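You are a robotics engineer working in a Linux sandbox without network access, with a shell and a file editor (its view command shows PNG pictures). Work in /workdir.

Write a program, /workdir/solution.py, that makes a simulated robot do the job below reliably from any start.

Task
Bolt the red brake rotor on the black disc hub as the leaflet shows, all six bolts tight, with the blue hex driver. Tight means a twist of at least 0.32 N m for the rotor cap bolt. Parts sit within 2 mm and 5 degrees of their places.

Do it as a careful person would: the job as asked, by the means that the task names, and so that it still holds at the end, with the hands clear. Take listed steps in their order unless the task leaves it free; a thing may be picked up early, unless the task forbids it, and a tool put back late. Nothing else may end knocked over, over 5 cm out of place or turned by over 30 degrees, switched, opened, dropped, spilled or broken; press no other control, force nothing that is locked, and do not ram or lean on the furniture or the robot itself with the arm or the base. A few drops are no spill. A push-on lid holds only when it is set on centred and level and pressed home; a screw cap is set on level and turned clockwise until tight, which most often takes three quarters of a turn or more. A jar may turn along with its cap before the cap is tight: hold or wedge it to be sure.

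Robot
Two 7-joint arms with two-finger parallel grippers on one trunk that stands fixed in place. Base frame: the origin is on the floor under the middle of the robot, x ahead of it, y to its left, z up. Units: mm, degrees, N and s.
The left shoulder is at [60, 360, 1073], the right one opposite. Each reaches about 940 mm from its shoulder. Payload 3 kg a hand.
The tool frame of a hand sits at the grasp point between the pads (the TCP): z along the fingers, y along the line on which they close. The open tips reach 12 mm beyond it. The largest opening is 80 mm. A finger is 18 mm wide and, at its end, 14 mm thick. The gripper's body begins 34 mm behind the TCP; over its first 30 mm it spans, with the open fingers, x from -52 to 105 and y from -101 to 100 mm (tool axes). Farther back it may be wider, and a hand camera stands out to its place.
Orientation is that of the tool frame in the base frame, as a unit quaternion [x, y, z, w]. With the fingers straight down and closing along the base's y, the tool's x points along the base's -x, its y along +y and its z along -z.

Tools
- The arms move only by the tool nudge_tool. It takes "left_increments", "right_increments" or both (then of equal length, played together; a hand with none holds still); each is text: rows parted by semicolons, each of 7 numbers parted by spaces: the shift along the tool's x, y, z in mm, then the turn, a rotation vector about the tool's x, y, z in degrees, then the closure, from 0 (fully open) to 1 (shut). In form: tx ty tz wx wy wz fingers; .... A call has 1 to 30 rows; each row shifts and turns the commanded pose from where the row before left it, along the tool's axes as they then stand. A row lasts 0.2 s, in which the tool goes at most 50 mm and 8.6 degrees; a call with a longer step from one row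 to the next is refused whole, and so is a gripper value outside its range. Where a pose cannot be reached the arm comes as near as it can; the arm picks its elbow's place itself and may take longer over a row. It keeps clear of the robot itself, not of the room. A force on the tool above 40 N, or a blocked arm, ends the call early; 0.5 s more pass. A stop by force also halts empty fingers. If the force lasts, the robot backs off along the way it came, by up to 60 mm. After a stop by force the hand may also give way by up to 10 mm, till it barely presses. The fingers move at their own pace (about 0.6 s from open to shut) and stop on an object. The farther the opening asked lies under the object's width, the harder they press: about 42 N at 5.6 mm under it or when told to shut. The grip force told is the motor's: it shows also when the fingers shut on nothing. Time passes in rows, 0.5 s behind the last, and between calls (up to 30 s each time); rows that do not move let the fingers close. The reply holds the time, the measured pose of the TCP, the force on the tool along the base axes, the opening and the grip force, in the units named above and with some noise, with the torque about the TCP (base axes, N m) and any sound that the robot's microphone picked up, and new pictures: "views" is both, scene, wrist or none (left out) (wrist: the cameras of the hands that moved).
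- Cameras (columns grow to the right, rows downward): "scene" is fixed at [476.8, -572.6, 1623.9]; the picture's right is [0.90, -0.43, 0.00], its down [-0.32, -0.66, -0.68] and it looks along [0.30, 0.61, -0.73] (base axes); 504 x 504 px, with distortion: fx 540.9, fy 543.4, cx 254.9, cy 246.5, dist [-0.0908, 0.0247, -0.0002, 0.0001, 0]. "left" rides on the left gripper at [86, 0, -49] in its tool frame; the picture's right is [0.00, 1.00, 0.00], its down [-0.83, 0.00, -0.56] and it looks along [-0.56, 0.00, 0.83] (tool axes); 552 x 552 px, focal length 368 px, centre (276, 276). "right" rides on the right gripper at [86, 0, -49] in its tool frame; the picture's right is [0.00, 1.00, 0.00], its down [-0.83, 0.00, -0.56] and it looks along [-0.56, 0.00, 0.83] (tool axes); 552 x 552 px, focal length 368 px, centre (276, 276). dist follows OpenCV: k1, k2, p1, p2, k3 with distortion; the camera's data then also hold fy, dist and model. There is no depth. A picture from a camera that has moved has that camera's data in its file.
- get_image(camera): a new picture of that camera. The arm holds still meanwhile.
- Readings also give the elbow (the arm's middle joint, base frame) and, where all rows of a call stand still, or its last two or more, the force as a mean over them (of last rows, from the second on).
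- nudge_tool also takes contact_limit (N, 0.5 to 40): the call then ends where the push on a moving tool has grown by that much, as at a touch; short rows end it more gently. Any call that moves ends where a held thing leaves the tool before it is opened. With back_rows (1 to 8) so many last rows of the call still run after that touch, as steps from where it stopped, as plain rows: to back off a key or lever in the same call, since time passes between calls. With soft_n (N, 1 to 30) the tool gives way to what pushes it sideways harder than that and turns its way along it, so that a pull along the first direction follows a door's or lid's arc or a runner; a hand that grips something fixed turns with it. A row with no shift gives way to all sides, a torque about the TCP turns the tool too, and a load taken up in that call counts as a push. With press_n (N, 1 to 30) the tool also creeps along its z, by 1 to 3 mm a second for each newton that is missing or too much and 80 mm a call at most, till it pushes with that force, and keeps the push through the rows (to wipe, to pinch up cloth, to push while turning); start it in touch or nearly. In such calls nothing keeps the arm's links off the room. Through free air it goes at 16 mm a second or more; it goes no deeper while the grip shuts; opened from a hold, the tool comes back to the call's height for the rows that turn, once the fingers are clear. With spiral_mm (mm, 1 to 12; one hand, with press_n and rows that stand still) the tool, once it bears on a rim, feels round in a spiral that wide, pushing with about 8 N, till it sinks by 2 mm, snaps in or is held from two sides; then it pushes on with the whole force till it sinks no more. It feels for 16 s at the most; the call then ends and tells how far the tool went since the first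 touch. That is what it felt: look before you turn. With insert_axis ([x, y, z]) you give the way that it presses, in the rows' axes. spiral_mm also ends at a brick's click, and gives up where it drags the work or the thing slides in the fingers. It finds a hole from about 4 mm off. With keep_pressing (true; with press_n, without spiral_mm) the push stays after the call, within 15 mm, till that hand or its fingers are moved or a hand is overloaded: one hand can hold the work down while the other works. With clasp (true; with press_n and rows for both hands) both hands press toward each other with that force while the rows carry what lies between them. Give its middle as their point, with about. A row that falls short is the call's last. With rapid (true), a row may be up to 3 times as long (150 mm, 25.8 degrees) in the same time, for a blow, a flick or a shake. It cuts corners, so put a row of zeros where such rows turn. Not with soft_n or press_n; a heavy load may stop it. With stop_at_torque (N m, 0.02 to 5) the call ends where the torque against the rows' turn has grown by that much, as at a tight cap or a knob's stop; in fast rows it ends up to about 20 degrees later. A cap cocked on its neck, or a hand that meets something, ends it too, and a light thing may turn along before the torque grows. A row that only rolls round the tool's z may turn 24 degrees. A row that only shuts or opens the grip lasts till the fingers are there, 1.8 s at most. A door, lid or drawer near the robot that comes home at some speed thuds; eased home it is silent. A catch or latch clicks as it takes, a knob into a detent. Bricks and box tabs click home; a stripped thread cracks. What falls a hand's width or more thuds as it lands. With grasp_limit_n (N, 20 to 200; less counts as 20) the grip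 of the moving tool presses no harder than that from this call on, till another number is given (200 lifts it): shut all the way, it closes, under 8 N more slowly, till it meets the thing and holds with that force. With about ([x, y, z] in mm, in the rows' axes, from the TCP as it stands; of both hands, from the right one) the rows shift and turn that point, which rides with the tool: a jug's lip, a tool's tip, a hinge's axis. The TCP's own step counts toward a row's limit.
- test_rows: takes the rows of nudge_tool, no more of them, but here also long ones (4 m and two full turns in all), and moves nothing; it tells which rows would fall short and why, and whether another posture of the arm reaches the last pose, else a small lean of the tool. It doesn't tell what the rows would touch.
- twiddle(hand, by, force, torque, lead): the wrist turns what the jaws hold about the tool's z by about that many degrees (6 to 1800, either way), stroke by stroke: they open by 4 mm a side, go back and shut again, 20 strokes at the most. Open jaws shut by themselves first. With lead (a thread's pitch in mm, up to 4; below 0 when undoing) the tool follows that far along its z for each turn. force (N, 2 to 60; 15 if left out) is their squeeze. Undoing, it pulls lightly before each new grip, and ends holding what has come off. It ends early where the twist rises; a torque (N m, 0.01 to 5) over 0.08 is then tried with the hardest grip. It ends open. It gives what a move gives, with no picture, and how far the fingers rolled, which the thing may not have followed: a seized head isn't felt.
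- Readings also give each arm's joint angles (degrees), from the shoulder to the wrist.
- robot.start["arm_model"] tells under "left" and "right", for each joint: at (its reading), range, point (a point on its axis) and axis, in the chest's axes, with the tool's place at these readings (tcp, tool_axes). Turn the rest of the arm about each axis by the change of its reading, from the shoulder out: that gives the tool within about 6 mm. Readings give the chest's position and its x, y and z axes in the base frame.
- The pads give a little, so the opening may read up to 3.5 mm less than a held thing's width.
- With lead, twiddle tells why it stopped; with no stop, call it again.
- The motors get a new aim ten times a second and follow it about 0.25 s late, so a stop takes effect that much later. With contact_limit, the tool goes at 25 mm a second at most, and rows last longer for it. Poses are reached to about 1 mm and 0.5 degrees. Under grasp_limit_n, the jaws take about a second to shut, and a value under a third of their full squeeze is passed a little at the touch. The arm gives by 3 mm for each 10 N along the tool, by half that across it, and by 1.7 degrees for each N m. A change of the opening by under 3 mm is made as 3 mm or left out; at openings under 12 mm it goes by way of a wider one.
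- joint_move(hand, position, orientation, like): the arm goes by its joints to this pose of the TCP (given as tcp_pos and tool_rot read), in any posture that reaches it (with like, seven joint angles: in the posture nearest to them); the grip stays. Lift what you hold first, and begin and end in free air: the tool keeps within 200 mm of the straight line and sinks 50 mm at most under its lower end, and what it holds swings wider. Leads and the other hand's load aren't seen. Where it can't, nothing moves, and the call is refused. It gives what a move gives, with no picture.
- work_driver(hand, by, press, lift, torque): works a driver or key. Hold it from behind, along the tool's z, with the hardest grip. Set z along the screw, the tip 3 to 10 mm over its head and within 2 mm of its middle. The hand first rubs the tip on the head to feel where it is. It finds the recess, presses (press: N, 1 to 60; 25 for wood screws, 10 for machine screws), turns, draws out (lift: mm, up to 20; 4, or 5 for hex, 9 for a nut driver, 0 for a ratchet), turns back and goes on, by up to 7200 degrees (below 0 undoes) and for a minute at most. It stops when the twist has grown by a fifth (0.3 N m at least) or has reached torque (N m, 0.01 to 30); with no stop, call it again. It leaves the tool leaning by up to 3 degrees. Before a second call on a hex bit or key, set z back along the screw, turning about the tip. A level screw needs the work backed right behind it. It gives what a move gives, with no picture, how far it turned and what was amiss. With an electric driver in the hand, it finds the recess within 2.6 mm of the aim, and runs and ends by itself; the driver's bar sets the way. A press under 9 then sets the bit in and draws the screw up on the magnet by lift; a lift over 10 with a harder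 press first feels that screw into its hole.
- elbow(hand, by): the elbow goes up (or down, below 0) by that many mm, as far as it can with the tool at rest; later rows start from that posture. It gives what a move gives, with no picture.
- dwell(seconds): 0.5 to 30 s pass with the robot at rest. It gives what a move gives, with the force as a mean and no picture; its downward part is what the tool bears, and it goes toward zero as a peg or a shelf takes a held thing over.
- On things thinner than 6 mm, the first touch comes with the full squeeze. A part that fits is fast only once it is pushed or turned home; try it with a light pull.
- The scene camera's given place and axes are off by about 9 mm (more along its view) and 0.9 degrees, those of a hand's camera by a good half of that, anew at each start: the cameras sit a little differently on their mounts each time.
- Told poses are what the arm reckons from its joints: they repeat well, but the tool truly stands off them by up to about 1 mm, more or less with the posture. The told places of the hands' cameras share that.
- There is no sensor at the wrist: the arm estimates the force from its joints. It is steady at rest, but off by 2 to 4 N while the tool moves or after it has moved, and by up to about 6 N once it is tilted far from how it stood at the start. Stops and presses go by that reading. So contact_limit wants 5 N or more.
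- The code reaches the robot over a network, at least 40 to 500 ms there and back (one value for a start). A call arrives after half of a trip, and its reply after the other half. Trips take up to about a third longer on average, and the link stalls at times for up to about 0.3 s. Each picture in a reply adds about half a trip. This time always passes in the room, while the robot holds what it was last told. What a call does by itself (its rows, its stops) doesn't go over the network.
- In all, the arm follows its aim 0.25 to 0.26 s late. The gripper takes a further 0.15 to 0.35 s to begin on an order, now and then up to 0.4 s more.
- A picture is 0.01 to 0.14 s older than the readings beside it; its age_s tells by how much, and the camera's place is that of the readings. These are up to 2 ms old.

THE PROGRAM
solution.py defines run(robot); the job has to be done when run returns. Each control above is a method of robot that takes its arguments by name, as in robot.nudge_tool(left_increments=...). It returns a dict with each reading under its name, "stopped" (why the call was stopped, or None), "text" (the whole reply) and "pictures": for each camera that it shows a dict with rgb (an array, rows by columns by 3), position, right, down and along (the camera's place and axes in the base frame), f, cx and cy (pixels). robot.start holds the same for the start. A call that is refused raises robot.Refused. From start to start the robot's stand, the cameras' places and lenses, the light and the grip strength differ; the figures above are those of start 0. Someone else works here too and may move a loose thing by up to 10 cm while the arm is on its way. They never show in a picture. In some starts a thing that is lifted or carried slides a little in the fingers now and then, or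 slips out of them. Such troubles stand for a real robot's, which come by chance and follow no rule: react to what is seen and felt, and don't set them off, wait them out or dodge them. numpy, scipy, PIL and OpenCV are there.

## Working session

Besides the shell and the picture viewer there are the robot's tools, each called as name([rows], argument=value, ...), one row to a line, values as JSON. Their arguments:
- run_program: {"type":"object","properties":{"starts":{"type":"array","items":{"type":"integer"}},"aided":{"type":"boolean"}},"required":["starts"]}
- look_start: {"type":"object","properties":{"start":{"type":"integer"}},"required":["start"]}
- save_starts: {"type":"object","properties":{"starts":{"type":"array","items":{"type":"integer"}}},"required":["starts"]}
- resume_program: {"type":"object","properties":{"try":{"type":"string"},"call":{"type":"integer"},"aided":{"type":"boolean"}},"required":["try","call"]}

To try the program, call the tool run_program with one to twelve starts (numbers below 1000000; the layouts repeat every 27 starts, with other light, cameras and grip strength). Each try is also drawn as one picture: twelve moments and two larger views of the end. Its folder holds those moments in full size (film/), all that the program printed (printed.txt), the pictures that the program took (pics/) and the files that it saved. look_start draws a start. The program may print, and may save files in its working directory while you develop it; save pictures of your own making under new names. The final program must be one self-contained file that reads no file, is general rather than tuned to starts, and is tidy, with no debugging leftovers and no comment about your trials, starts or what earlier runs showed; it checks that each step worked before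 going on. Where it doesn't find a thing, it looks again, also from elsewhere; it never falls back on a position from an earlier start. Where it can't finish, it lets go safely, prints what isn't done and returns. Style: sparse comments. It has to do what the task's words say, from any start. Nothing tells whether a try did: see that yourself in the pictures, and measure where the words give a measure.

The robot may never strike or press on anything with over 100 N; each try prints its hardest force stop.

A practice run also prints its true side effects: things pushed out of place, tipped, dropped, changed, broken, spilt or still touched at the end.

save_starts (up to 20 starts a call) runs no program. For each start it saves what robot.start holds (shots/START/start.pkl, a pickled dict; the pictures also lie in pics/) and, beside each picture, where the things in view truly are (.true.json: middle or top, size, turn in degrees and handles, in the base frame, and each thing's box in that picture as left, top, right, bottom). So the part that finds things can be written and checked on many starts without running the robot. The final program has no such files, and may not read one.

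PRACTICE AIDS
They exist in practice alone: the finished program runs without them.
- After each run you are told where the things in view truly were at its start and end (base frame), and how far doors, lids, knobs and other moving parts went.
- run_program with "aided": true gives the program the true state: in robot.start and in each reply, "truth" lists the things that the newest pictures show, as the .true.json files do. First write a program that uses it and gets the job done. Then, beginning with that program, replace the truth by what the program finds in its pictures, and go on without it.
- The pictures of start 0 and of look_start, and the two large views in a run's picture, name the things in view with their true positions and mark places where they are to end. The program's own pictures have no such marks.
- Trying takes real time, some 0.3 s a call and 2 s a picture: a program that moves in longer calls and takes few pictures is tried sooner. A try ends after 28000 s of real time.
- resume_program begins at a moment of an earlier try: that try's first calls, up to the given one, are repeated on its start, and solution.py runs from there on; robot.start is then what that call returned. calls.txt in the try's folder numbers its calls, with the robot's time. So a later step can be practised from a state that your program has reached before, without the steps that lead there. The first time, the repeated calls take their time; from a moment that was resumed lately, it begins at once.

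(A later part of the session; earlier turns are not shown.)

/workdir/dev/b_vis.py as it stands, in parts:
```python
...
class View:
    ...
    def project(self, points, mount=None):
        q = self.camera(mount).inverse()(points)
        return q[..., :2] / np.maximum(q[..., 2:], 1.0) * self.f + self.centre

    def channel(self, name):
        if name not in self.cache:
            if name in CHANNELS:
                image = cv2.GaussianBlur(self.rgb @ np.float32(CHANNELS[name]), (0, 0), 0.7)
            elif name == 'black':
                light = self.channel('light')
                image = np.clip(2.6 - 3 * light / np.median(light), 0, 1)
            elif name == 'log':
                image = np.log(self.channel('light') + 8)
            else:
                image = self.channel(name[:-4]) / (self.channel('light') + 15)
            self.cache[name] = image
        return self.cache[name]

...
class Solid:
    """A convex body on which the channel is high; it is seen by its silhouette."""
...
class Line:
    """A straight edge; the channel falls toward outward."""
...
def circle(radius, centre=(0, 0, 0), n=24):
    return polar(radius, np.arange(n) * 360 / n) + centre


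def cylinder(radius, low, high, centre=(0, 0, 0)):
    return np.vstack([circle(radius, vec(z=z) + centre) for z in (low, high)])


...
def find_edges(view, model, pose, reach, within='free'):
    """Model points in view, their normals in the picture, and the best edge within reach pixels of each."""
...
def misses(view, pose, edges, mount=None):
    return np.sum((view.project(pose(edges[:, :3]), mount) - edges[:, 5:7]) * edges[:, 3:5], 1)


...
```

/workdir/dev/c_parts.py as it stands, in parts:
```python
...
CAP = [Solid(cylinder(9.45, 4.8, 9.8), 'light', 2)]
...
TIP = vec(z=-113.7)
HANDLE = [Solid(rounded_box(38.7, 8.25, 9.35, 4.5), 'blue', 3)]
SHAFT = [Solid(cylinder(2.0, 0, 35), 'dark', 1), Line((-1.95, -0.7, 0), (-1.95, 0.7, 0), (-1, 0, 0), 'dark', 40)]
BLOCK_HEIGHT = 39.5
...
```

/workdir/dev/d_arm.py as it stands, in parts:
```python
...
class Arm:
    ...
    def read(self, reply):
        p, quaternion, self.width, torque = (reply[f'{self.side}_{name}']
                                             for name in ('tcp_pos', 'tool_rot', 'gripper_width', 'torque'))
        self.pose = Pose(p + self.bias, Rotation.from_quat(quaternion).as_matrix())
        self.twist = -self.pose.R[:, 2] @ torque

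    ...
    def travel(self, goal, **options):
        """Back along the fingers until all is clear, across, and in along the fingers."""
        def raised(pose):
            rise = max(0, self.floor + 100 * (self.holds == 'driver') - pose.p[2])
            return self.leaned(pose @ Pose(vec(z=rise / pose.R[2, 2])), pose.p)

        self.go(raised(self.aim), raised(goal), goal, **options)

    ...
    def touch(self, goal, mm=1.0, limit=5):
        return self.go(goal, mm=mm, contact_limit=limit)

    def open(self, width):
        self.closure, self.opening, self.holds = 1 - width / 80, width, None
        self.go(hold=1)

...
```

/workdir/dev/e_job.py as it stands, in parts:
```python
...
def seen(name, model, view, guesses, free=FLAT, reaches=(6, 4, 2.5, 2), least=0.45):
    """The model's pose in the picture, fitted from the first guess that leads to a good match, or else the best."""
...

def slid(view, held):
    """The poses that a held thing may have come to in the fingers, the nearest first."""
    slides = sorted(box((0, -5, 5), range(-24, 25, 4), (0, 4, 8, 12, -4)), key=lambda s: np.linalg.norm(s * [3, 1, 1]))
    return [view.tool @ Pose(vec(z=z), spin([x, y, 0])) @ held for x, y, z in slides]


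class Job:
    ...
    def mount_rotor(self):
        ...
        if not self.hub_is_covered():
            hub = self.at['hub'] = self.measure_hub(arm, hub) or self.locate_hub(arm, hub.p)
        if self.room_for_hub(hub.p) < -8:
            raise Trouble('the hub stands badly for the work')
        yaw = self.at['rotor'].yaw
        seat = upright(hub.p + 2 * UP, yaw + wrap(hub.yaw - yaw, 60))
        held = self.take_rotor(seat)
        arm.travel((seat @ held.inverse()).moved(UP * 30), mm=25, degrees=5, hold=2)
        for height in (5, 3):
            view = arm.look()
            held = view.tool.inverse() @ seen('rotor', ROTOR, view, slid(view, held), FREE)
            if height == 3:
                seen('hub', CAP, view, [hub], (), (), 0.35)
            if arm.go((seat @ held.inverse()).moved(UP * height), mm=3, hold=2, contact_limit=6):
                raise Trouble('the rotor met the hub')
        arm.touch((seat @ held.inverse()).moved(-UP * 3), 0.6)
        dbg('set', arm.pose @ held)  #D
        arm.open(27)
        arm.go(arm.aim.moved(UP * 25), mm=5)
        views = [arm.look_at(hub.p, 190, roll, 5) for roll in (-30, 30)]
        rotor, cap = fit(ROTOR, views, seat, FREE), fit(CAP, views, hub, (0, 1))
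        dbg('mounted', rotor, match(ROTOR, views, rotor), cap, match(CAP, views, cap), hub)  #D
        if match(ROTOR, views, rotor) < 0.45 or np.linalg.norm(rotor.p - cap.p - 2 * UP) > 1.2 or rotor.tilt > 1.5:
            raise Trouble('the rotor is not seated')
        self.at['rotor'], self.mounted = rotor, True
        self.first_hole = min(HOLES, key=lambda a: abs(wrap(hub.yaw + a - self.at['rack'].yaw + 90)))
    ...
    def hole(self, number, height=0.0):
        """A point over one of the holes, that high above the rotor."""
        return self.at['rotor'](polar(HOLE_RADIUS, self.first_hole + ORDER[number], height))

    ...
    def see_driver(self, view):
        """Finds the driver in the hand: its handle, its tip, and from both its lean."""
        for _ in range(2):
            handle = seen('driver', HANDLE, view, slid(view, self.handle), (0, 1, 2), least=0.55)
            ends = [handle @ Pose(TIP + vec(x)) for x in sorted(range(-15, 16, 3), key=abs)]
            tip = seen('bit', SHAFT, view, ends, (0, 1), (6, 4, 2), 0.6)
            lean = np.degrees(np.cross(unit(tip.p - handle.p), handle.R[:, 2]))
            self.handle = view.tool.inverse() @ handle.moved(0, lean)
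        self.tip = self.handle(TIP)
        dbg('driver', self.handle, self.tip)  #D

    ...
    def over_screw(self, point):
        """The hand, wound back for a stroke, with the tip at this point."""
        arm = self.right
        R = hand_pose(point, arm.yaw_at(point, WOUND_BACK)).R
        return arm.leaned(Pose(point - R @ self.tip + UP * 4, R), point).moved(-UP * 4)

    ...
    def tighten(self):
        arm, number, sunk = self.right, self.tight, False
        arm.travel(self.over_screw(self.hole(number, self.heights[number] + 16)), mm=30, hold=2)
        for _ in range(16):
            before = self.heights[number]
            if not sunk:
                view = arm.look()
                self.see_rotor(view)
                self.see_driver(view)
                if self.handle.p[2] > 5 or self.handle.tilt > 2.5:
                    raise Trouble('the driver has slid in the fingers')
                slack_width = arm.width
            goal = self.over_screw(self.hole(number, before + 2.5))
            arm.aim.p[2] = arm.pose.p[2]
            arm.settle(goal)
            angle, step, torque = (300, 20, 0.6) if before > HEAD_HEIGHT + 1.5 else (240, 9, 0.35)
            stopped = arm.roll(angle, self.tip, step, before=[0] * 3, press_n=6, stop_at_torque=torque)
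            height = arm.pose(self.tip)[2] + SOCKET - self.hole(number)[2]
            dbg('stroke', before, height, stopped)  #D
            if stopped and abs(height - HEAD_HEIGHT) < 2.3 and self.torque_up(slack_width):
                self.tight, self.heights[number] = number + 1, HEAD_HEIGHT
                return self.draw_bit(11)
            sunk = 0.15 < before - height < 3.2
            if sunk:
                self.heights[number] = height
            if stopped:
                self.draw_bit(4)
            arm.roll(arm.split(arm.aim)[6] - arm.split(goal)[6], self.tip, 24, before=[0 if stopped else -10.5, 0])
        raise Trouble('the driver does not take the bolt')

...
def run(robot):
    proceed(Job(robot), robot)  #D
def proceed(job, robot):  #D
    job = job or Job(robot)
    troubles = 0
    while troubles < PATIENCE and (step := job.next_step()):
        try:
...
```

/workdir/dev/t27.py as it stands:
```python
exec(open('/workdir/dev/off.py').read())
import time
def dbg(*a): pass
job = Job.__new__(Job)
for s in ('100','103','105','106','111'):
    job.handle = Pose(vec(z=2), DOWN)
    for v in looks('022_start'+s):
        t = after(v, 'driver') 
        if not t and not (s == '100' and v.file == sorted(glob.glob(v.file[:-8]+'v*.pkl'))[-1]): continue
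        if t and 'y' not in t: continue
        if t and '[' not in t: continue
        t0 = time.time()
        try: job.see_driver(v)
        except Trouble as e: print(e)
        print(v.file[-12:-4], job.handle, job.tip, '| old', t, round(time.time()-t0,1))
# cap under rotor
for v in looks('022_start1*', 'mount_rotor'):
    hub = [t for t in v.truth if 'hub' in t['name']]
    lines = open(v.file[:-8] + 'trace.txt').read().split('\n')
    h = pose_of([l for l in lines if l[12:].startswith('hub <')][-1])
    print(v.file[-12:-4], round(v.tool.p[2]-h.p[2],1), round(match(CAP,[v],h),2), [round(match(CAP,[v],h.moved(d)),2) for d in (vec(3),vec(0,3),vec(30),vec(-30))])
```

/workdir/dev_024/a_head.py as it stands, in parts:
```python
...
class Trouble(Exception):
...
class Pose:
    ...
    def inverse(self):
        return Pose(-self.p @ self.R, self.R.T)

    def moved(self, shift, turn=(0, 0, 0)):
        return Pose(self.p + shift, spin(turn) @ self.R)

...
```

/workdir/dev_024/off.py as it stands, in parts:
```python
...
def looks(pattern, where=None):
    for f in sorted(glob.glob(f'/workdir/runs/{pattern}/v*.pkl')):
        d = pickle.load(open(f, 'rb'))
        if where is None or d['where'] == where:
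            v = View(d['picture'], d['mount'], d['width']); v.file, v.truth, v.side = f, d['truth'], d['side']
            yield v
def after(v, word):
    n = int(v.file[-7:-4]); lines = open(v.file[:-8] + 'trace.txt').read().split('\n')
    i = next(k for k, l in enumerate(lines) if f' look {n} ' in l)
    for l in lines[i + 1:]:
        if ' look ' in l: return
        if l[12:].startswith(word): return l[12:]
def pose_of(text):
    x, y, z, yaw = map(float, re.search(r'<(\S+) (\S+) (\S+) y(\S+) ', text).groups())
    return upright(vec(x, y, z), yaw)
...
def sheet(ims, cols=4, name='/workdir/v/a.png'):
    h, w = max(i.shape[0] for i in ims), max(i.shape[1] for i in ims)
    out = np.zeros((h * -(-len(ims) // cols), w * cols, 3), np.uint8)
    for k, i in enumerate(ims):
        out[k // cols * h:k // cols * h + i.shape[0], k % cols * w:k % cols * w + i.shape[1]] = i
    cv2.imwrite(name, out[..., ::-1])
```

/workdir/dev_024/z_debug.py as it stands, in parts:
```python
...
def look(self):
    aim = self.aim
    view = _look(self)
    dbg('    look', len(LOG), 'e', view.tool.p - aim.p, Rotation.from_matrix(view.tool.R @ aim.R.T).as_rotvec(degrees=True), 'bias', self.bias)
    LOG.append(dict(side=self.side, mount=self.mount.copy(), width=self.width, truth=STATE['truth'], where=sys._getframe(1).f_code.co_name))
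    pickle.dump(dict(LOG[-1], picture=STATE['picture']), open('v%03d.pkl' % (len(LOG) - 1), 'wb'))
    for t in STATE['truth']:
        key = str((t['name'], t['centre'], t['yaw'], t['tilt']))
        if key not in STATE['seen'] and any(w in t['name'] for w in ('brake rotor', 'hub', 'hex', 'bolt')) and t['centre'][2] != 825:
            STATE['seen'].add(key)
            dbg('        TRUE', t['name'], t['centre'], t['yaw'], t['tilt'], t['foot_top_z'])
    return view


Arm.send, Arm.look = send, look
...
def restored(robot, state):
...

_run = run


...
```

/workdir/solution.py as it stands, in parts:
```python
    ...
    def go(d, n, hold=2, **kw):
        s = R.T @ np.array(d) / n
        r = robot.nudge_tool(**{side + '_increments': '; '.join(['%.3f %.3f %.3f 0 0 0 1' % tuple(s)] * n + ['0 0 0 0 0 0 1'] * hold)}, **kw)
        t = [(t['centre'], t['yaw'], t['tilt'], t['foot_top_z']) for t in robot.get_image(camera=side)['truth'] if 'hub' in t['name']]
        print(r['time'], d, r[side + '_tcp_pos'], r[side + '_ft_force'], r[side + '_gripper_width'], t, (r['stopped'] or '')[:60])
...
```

View /workdir/v/a.png

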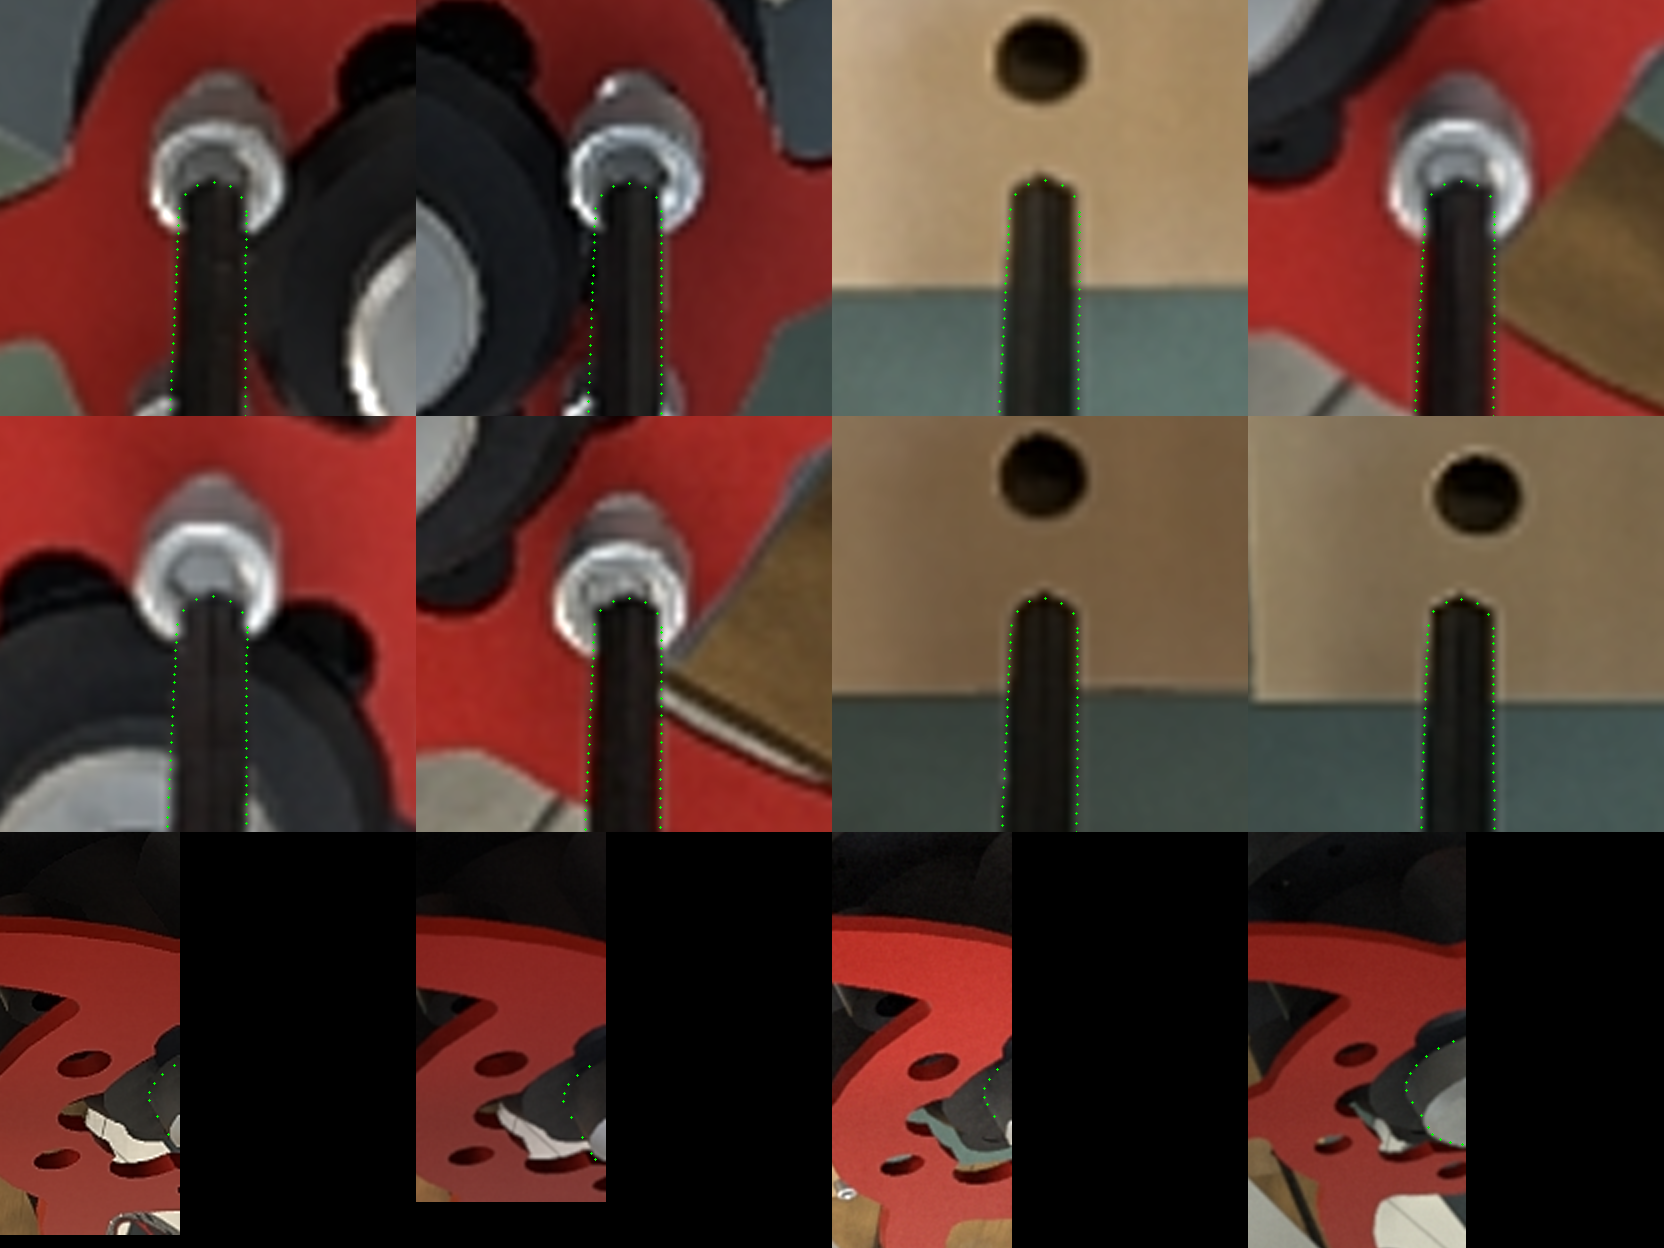

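```bash
cd /workdir; for s in 100 103 105 106 107 109 111; do echo == $s; grep -E "^.{12}hub <" runs/022_start$s/trace.txt | tail -1 | cut -c1-80; grep -B2 -E "^.{12}set " runs/022_start$s/trace.txt | cut -c1-170; done
```

```text
== 100
  36   60.6 hub <734.29 -31.04 929.27 y-30.06 t0.00> 1.00 0.62
  48   79.3     l go 3 <665.87 -14.45 936.90 y76.51 t0.36> e [ 0.43  0.07 -0.18] f [-0.40 -1.00 -1.10] tw 0.18 w 17.70 g 31.70  
  49   82.4     l go 10 <665.67 -14.65 933.30 y76.51 t0.23> e [0. 0. 0.] f [-1.50 -0.20 0.50] tw 0.14 w 17.70 g 31.90 stopped in row 10 (left hand): the force on the tool
  49   82.4 set True <734.52 -31.18 930.59 y-30.07 t0.08>
== 103
  36   57.4 hub <734.10 -30.56 929.43 y-29.87 t0.00> 0.98 0.66
  48   75.3     l go 3 <664.76 -13.52 936.99 y75.62 t0.11> e [-0.61  0.51  0.17] f [-1.70 -1.80 -0.40] tw 0.01 w 17.80 g 19.90  
  49   78.2     l go 10 <665.46 -14.02 932.79 y75.71 t0.41> e [0. 0. 0.] f [-2.50 -1.10 0.50] tw -0.03 w 17.80 g 19.80 stopped in row 10 (left hand): the force on the too
  49   78.2 set True <734.20 -30.56 930.78 y-29.88 t0.32>
== 105
  52   91.6 hub <654.09 50.54 929.36 y-29.97 t0.00> 0.96 0.62
  64  109.4     l go 3 <584.76 66.91 936.97 y76.68 t0.32> e [-0.4  -0.06 -0.09] f [-0.10 -1.10 0.50] tw 0.10 w 17.90 g 25.40  
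  65  110.7     l go 10 <585.46 66.81 936.77 y76.67 t0.41> e [0. 0. 0.] f [-0.70 -0.90 0.30] tw -0.10 w 17.90 g 25.90 stopped in row 3 (left hand): the force on the tool 
  65  110.7 set True <654.31 50.08 934.00 y-30.22 t0.06>
== 106
  48   93.4 hub <702.88 -2.30 930.00 y-30.01 t0.00> 0.93 0.57
  60  113.0     l go 3 <634.61 14.32 937.43 y75.71 t0.36> e [ 0.31 -0.55 -0.24] f [2.30 -0.90 -0.40] tw 0.16 w 17.60 g 40.90  
  61  114.5     l go 10 <634.41 14.52 936.93 y75.71 t0.36> e [0. 0. 0.] f [1.60 -0.10 -0.70] tw 0.08 w 17.60 g 40.50 stopped in row 4 (left hand): the force on the tool c
  61  114.5 set True <703.03 -2.49 934.28 y-29.88 t0.02>
== 107
  52   93.3 hub <657.10 50.09 929.69 y-29.81 t0.00> 0.98 0.66
  64  111.4     l go 3 <588.81 66.84 938.41 y76.03 t0.62> e [0.51 0.09 0.23] f [0.20 0.90 0.10] tw 0.11 w 17.90 g 32.70  
  65  114.0     l go 10 <588.61 66.74 934.11 y76.10 t0.69> e [ 0.31 -0.01  1.93] f [-0.40 0.10 3.00] tw 0.10 w 17.90 g 33.00  
  65  114.0 set False <657.37 49.80 931.06 y-30.05 t0.37>
== 109
  36   70.1 hub <685.05 19.15 929.44 y-30.04 t0.00> 0.93 0.60
  48   92.2     l go 3 <615.82 36.01 936.73 y77.25 t0.73> e [-0.31  0.38 -0.15] f [0.50 -1.30 1.10] tw 0.34 w 17.60 g 39.40  
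  49   95.1     l go 10 <616.32 35.81 932.23 y76.76 t0.92> e [0.19 0.18 1.35] f [2.60 -2.90 3.60] tw 0.15 w 17.60 g 39.50  
  49   95.1 set False <685.13 18.85 930.19 y-30.44 t0.36>
== 111
  36   64.6 hub <734.30 -30.27 928.51 y-30.10 t0.00> 0.94 0.62
  48   84.5     l go 3 <665.27 -13.26 936.70 y76.60 t0.46> e [-0.22  0.24  0.26] f [0.80 -0.20 -2.20] tw 0.03 w 17.50 g 44.40  
  49   87.0     l go 10 <665.77 -13.66 933.40 y76.61 t0.62> e [0. 0. 0.] f [-0.40 0.50 -1.70] tw -0.01 w 17.50 g 43.90 stopped in row 8 (left hand): the force on the tool
  49   87.0 set True <734.62 -30.35 930.89 y-30.04 t0.35>
```

```bash
cd /workdir; python3 - <<'EOF'
def sub(path, old, new):
    s = open(path).read()
    assert s.count(old) == 1, (path, old, s.count(old))
    open(path, 'w').write(s.replace(old, new))
sub('dev/b_vis.py', """            elif name == 'log':
                image = np.log(self.channel('light') + 8)
""", """            elif name == 'log':
                image = np.log(self.channel('light') + 8)
            elif name == 'gloom':
                image = -60 * self.channel('log')
""")
sub('dev/c_parts.py', "SHAFT = [Solid(cylinder(2.0, 0, 35), 'dark', 1), Line((-1.95, -0.7, 0), (-1.95, 0.7, 0), (-1, 0, 0), 'dark', 40)]",
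    "SHAFT = [Solid(cylinder(1.9, 0, 35), 'gloom', 1), Line((-1.85, -0.7, 0), (-1.85, 0.7, 0), (-1, 0, 0), 'gloom', 30)]")
J='dev/e_job.py'
sub(J, """            if height == 3:
                seen('hub', CAP, view, [hub], (), (), 0.35)
            if arm.go((seat @ held.inverse()).moved(UP * height), mm=3, hold=2, contact_limit=6):
                raise Trouble('the rotor met the hub')
        arm.touch((seat @ held.inverse()).moved(-UP * 3), 0.6)
        dbg('set', arm.pose @ held)  #D
""", """            arm.go((seat @ held.inverse()).moved(UP * height), mm=3, hold=2, contact_limit=7)
        for _ in range(2):
            arm.touch((seat @ held.inverse()).moved(-UP * 3.5), 0.6, 6)
            rest = arm.pose(held.p)[2] - seat.p[2]
            dbg('set', rest, arm.pose @ held)  #D
            if rest < 1:
                break
        if not -2.4 < rest < 3.5:
            raise Trouble('the rotor does not come to rest on the hub')
""")
sub(J, "for height in (5, 3):", "for height in (6, 4.5):")
sub(J, """        arm.travel(self.over_screw(self.hole(number, self.heights[number] + 16)), mm=30, hold=2)
""", """        arm.travel(self.over_screw(self.hole(number, self.heights[number] + 16)), mm=30)
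        arm.go(self.over_screw(self.hole(number, self.heights[number] + 3)), mm=4, hold=2, contact_limit=8)
""")
EOF
sed -i '/^# cap under/,$d' dev/t27.py; sed -i 's/^def dbg.*/S=[]\ndef dbg(*a):\n    if a[0]=="seen": S.append("%s:%.2f/%d" % (a[1], a[3], a[-1]))/; s/round(time.time()-t0,1))/*S); S.clear()/' dev/t27.py; python3 dev/t27.py | cut -c1-210
```

```text
100/v036 <0.85 0.05 11.19 y180.00 t0.69> [ -0.51   0.13 124.88] | old None 0.1
103/v036 <1.58 0.06 0.83 y180.00 t0.15> [  1.78   0.28 114.53] | old driver <1.56 0.05 0.80 y-180.00 t0.00> [  1.49   0.21 114.5 ] 0.1
103/v037 <1.60 -0.02 0.84 y-180.00 t0.15> [  1.72   0.24 114.54] | old driver <1.57 -0.03 0.85 y180.00 t0.00> [  1.54   0.16 114.55] 0.1
103/v038 <2.13 -0.02 0.21 y-180.00 t0.38> [  1.38  -0.02 113.9 ] | old driver <2.22 -0.00 0.33 y180.00 t0.00> [  1.11  -0.07 114.02] 0.1
103/v039 <2.28 -0.05 -1.04 y-180.00 t0.53> [  1.36  -0.55 112.66] | old driver <2.41 -0.01 -0.99 y180.00 t0.00> [  1.33  -0.42 112.72] 0.1
103/v040 <1.51 0.01 -1.56 y-180.00 t0.17> [  1.49   0.35 112.14] | old driver <1.46 0.01 -1.55 y180.00 t0.00> [  1.25   0.29 112.15] 0.1
103/v051 <0.13 0.05 1.12 y-180.00 t0.48> [  1.07   0.16 114.81] | old driver <-0.22 0.05 1.24 y-180.00 t0.00> [  0.81   0.14 114.94] 0.1
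103/v052 <0.07 -0.02 1.18 y-180.00 t0.51> [  1.07   0.12 114.87] | old driver <-0.10 -0.04 1.13 y-180.00 t0.00> [  0.99   0.1  114.82] 0.1
103/v053 <1.32 -0.03 0.55 y-180.00 t0.21> [  1.66   0.21 114.25] | old driver <1.29 -0.04 0.54 y180.00 t0.00> [  1.69   0.13 114.24] 0.1
103/v054 <1.98 -0.00 -0.37 y-180.00 t0.19> [  2.15   0.34 113.33] | old driver <1.99 -0.01 -0.41 y-180.00 t0.00> [  2.06   0.23 113.29] 0.1
103/v055 <2.49 0.04 -0.89 y-180.00 t0.17> [  2.25   0.27 112.81] | old driver <2.62 0.02 -0.94 y-180.00 t0.00> [  2.06   0.21 112.76] 0.1
the bit is not where it should be
105/v041 <-0.07 0.31 1.32 y180.00 t0.48> [  2.25   0.27 112.81] | old driver <-0.07 0.31 1.32 y-180.00 t0.00> [ -0.91  -0.28 115.02] 2.9
105/v042 <-0.46 0.36 2.35 y179.98 t0.47> [ -1.15  -0.27 116.04] | old driver <-0.58 0.31 1.99 y-180.00 t0.00> [ -1.05  -0.21 115.69] 3.7
105/v043 <-0.68 0.34 1.36 y179.98 t0.28> [ -0.78  -0.21 115.06] | old driver <-0.75 0.31 1.46 y-180.00 t0.00> [ -1.08  -0.2  115.16] 0.1
105/v044 <-0.78 0.29 1.33 y179.98 t0.39> [ -1.05  -0.44 115.02] | old driver <-0.69 0.29 1.26 y180.00 t0.00> [ -0.98  -0.21 114.97] 0.1
105/v045 <-0.83 0.29 1.28 y179.98 t0.38> [ -1.19  -0.37 114.98] | old driver <-0.71 0.30 1.19 y180.00 t0.00> [ -1.15  -0.19 114.89] 0.1
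106/v037 <0.33 0.05 2.22 y-180.00 t0.39> [  0.61  -0.66 115.91] | old driver <0.25 0.06 2.22 y-180.00 t0.00> [  0.55  -0.57 115.95] 0.0
106/v038 <0.27 0.06 2.31 y-180.00 t0.33> [  0.57  -0.51 116.01] | old driver <0.23 0.06 2.29 y180.00 t0.00> [  0.5   -0.43 115.99] 0.0
106/v039 <0.18 0.10 2.16 y-180.00 t0.26> [  0.69  -0.01 115.86] | old driver <0.14 0.10 2.09 y180.00 t0.00> [  0.6    0.05 115.79] 0.1
106/v040 <0.32 0.10 1.92 y-180.00 t0.22> [  0.74  -0.03 115.62] | old driver <0.28 0.10 1.87 y180.00 t0.00> [  0.74  -0.04 115.57] 0.0
106/v041 <0.67 0.11 1.46 y-180.00 t0.08> [  0.78  -0.02 115.16] | old driver <0.64 0.12 1.49 y180.00 t0.00> [ -0.34   0.01 115.21] 0.1
111/v036 <0.51 -0.07 1.39 y-180.00 t0.41> [ -0.26   0.21 115.08] | old driver <0.73 -0.09 1.37 y180.00 t0.00> [ -0.31   0.22 115.07] 0.1
111/v037 <1.13 -0.14 0.66 y-180.00 t0.53> [  0.15   0.22 114.35] | old driver <1.06 -0.16 0.99 y-180.00 t0.00> [ -0.05   0.18 114.69] 0.1
111/v038 <0.97 -0.14 0.73 y180.00 t0.42> [  0.38   0.46 114.43] | old driver <0.94 -0.15 0.91 y-180.00 t0.00> [  0.28   0.36 114.6 ] 0.1
111/v039 <0.84 -0.17 0.75 y180.00 t0.22> [  0.72   0.25 114.45] | old driver <0.92 -0.16 0.68 y180.00 t0.00> [  0.69   0.23 114.38] 0.1
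111/v040 <0.81 -0.05 0.95 y180.00 t0.21> [  0.77   0.37 114.65] | old driver <0.84 -0.06 0.92 y180.00 t0.00> [  0.7    0.29 114.62] 0.0
111/v051 <1.26 -0.05 1.59 y180.00 t0.30> [  0.86   0.39 115.29] | old driver <1.38 -0.06 1.58 y-180.00 t0.00> [  0.81   0.31 115.28] 0.0
111/v052 <1.75 -0.13 1.05 y180.00 t0.36> [  1.17   0.27 114.75] | old driver <1.99 -0.08 0.94 y180.00 t0.00> [  1.17   0.19 114.64] 0.1
111/v053 <1.23 -0.18 1.21 y180.00 t0.13> [  1.29   0.07 114.91] | old driver <1.27 -0.18 1.13 y180.00 t0.00> [  1.14  -0.   114.83] 0.1
111/v054 <2.07 -0.15 0.94 y180.00 t0.40> [  1.6    0.49 114.64] | old driver <2.25 -0.11 0.91 y180.00 t0.00> [  1.58   0.38 114.61] 0.1
111/v055 <2.01 -0.05 1.21 y180.00 t0.23> [  2.12   0.39 114.91] | old driver <1.93 -0.06 1.27 y180.00 t0.00> [  0.8    0.27 114.97] 0.1sed: -e expression #1, char 73: unknown option to 's'
```

```bash
cd /workdir; python3 - <<'EOF'
def sub(path, old, new):
    s = open(path).read()
    assert s.count(old) == 1, (path, old, s.count(old))
    open(path, 'w').write(s.replace(old, new))
J='dev/e_job.py'
sub(J, "def slid(view, held):", "def slid(view, held, droops=(0,)):")
sub(J, "box((0, -5, 5), range", "box(droops, range")
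sub(J, "slid(view, held), FREE)", "slid(view, held, (0, -5, 5)), FREE)")
sub(J, "slid(view, self.handle), (0, 1, 2), least=0.55)", "slid(view, self.handle), (0, 1, 2))")
sub(J, "(0, 1), (6, 4, 2), 0.6)", "(0, 1), (6, 4, 2), 0.62)")
s=open('dev/t27.py').read()
s=s.replace("def dbg(*a): pass", "S=[]\ndef dbg(*a):\n    if a[0]=='seen': S.append('%s:%.2f/%d' % (a[1], a[3], a[-1]))")
s=s.replace("'| old', t, round(time.time()-t0,1))", "*S); S.clear()")
open('dev/t27.py','w').write(s)
EOF
python3 dev/t27.py | cut -c1-210
```

```text
100/v036 <0.85 0.05 11.19 y180.00 t0.69> [ -0.51   0.13 124.88] driver:0.70/1 bit:0.96/3 driver:0.97/0 bit:0.96/0
103/v036 <1.58 0.06 0.83 y180.00 t0.15> [  1.78   0.28 114.53] driver:0.97/0 bit:0.96/0 driver:0.97/0 bit:0.96/0
103/v037 <1.60 -0.02 0.84 y-180.00 t0.15> [  1.72   0.24 114.54] driver:0.79/0 bit:0.96/0 driver:0.79/0 bit:0.96/0
103/v038 <2.13 -0.02 0.21 y-180.00 t0.38> [  1.38  -0.02 113.9 ] driver:0.72/0 bit:0.85/0 driver:0.78/0 bit:0.87/0
103/v039 <2.28 -0.05 -1.04 y-180.00 t0.53> [  1.36  -0.55 112.66] driver:0.80/0 bit:0.96/0 driver:0.83/0 bit:0.96/0
103/v040 <1.51 0.01 -1.56 y-180.00 t0.17> [  1.49   0.35 112.14] driver:0.90/0 bit:0.96/0 driver:0.97/0 bit:0.96/0
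103/v051 <0.13 0.05 1.12 y-180.00 t0.48> [  1.07   0.16 114.81] driver:0.97/0 bit:0.96/0 driver:0.94/0 bit:0.96/0
103/v052 <0.07 -0.02 1.18 y-180.00 t0.51> [  1.07   0.12 114.87] driver:0.90/0 bit:0.96/0 driver:0.90/0 bit:0.96/0
103/v053 <1.32 -0.03 0.55 y-180.00 t0.21> [  1.66   0.21 114.25] driver:0.74/0 bit:0.88/0 driver:0.77/0 bit:0.88/0
103/v054 <1.98 -0.00 -0.37 y-180.00 t0.19> [  2.15   0.34 113.33] driver:0.84/0 bit:0.96/0 driver:0.84/0 bit:0.96/0
103/v055 <2.49 0.04 -0.89 y-180.00 t0.17> [  2.25   0.27 112.81] driver:0.97/0 bit:0.96/0 driver:0.94/0 bit:0.97/0
105/v041 <-0.25 0.40 -0.35 y-179.97 t0.43> [ -0.09  -0.44 113.35] driver:0.68/0 bit:0.97/0 driver:0.58/1 bit:0.96/3
105/v042 <-0.49 0.31 1.73 y-179.97 t0.35> [ -0.9   -0.24 115.43] driver:0.69/0 bit:0.96/0 driver:0.67/0 bit:0.96/0
105/v043 <-0.69 0.30 1.37 y-179.97 t0.26> [ -0.79  -0.21 115.06] driver:0.84/0 bit:0.82/0 driver:0.84/0 bit:0.82/0
105/v044 <-0.72 0.28 1.23 y-179.97 t0.39> [ -1.01  -0.44 114.93] driver:0.76/0 bit:0.88/0 driver:0.76/0 bit:0.88/0
105/v045 <-0.75 0.28 1.16 y-179.97 t0.37> [ -1.13  -0.36 114.86] driver:0.73/0 bit:0.83/0 driver:0.73/0 bit:0.83/0
106/v037 <0.33 0.05 2.22 y-180.00 t0.39> [  0.61  -0.66 115.91] driver:0.83/0 bit:0.96/0 driver:0.83/0 bit:0.97/0
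106/v038 <0.27 0.06 2.31 y-180.00 t0.33> [  0.57  -0.51 116.01] driver:0.87/0 bit:0.97/0 driver:0.87/0 bit:0.97/0
106/v039 <0.18 0.10 2.16 y-180.00 t0.26> [  0.69  -0.01 115.86] driver:0.87/0 bit:0.82/0 driver:0.87/0 bit:0.84/0
106/v040 <0.32 0.10 1.92 y-180.00 t0.22> [  0.74  -0.03 115.62] driver:0.87/0 bit:0.98/0 driver:0.87/0 bit:0.97/0
106/v041 <0.67 0.11 1.46 y-180.00 t0.08> [  0.78  -0.02 115.16] driver:0.83/0 bit:0.85/0 driver:0.79/0 bit:0.85/0
111/v036 <0.51 -0.07 1.39 y-180.00 t0.41> [ -0.26   0.21 115.08] driver:0.86/0 bit:0.96/0 driver:0.93/0 bit:0.96/0
111/v037 <1.13 -0.14 0.66 y-180.00 t0.53> [  0.15   0.22 114.35] driver:0.79/0 bit:0.97/0 driver:0.76/0 bit:0.97/0
111/v038 <0.97 -0.14 0.73 y180.00 t0.42> [  0.38   0.46 114.43] driver:0.79/0 bit:0.79/0 driver:0.83/0 bit:0.79/0
111/v039 <0.84 -0.17 0.75 y180.00 t0.22> [  0.72   0.25 114.45] driver:0.83/0 bit:0.96/0 driver:0.83/0 bit:0.96/0
111/v040 <0.81 -0.05 0.95 y180.00 t0.21> [  0.77   0.37 114.65] driver:0.97/0 bit:0.96/0 driver:0.97/0 bit:0.96/0
111/v051 <1.26 -0.05 1.59 y180.00 t0.30> [  0.86   0.39 115.29] driver:0.90/0 bit:0.97/0 driver:0.90/0 bit:0.97/0
111/v052 <1.75 -0.13 1.05 y180.00 t0.36> [  1.17   0.27 114.75] driver:0.93/0 bit:0.96/0 driver:0.83/0 bit:0.96/0
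111/v053 <1.23 -0.18 1.21 y180.00 t0.13> [  1.29   0.07 114.91] driver:0.83/0 bit:0.92/0 driver:0.90/0 bit:0.91/0
111/v054 <2.07 -0.15 0.94 y180.00 t0.40> [  1.6    0.49 114.64] driver:0.72/0 bit:0.96/0 driver:0.87/0 bit:0.96/0
111/v055 <2.01 -0.05 1.21 y180.00 t0.23> [  2.12   0.39 114.91] driver:0.90/0 bit:0.83/0 driver:0.90/0 bit:0.83/0
```

```bash
cd /workdir; cat > dev/t28.py <<'EOF'
exec(open('/workdir/dev/off.py').read())
ims=[]
for s,n in (('105',41),('105',42),('103',38),('106',37)):
    v=[v for v in looks('022_start'+s) if v.file.endswith('v%03d.pkl'%n)][0]
    p = v.tool @ Pose(pose_of(after(v,'driver')).p, DOWN)
    im = cv2.resize(v.rgb.astype(np.uint8), None, fx=3, fy=3, interpolation=cv2.INTER_CUBIC)
    ch = cv2.resize(np.clip(v.channel('blue')*2+100,0,255).astype(np.uint8), None, fx=3, fy=3)
    e = find_edges(v, HANDLE, p, 2); m = misses(v,p,e)
    for uv, mm, w in zip(v.project(p(e[:, :3])), m, e[:,7]):
        cv2.circle(im, tuple(np.round((uv + .5) * 3 - .5).astype(int)), 3, (0, 255, 0) if abs(mm)<1 and w>.25 else (255,0,0) if w>.25 else (255,255,0), -1)
    ims.append(im[850:, 600:1060]); 
sheet(ims, 4)
EOF
python3 dev/t28.py
```

```text
(no output)
```

View /workdir/v/a.png

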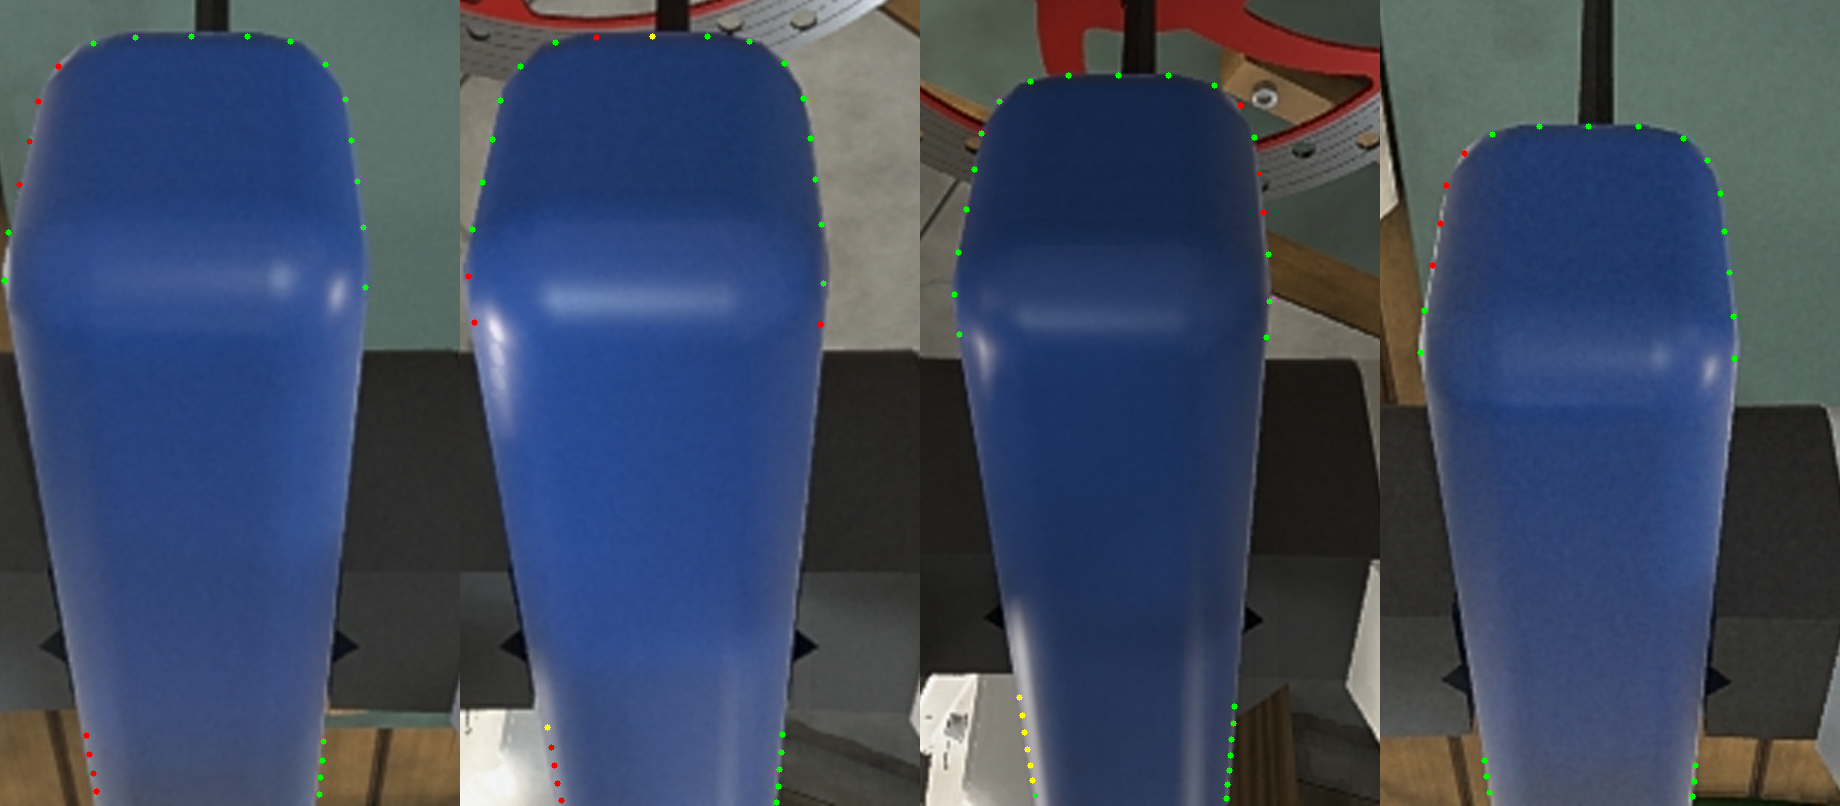

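```bash
cd /workdir; python3 - <<'EOF'
def sub(path, old, new):
    s = open(path).read()
    assert s.count(old) == 1, (path, old, s.count(old))
    open(path, 'w').write(s.replace(old, new))
J='dev/e_job.py'
sub(J, """    proceed(Job(robot), robot)  #D
def proceed(job, robot):  #D
    job = job or Job(robot)
    troubles = 0
""", """    job, troubles = Job(robot), 0
""")
sub('dev/c_parts.py', "4.5), 'blue', 3)]", "4.5), 'blue', 1.5)]")
Z='dev/z_debug.py'
sub(Z, "job = Job.__new__(Job)", "job = _Job.__new__(_Job)")
sub(Z, "_run = run\n", "_run, _Job = run, Job\n")
sub(Z, "t['centre'], t['yaw'], t['tilt'], t['foot_top_z'])\n\n\ndef mark", "t['centre'], t['yaw'], t['tilt'], t['foot_top_z']) if any(w in t['name'] for w in ('red brake', 'hub', 'hex', 'bolt')) and t['centre'][2] != 825 else 0\n\n\ndef mark")
EOF
cat > resume.sh <<'EOF'
#!/bin/bash
# resume.sh STATE_FILE [python lines file]: builds a solution that goes on from that state
cd /workdir
python3 - "$1" <<'PY' > /tmp/resume.py
import sys, base64
print("import base64\n_state = pickle.loads(base64.b64decode(%r))\nJob = lambda robot: restored(robot, _state)" % base64.b64encode(open(sys.argv[1], 'rb').read()))
PY
./build.sh /tmp/resume.py $2
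EOF
chmod +x resume.sh; python3 dev/t27.py | cut -c1-110 | sed -n '1,3p;12,16p'; ./build.sh; python3 -m pyflakes solution.py 2>/dev/null | head
```

```text
100/v036 <0.87 0.06 11.18 y180.00 t0.69> [ -0.5    0.13 124.87] driver:0.68/1 bit:0.96/3 driver:0.95/0 bit:0.9
103/v036 <1.61 0.04 0.78 y180.00 t0.16> [  1.81   0.28 114.48] driver:0.98/0 bit:0.96/0 driver:0.98/0 bit:0.96
103/v037 <1.59 -0.03 0.79 y180.00 t0.16> [  1.74   0.24 114.49] driver:0.77/0 bit:0.96/0 driver:0.77/0 bit:0.9
105/v041 <0.09 0.30 0.92 y180.00 t0.51> [ -0.56  -0.47 114.62] driver:0.70/0 bit:0.97/0 driver:0.65/0 bit:0.97
105/v042 <-0.43 0.33 1.68 y180.00 t0.36> [ -0.87  -0.25 115.38] driver:0.68/0 bit:0.96/0 driver:0.71/0 bit:0.9
105/v043 <-0.63 0.31 1.26 y-180.00 t0.27> [ -0.74  -0.21 114.96] driver:0.79/0 bit:0.82/0 driver:0.87/0 bit:0.
105/v044 <-0.63 0.30 1.09 y180.00 t0.41> [ -0.94  -0.44 114.79] driver:0.75/0 bit:0.88/0 driver:0.78/0 bit:0.8
105/v045 <-0.67 0.30 1.04 y180.00 t0.39> [ -1.08  -0.36 114.74] driver:0.75/0 bit:0.83/0 driver:0.75/0 bit:0.8
1210 solution.py
```

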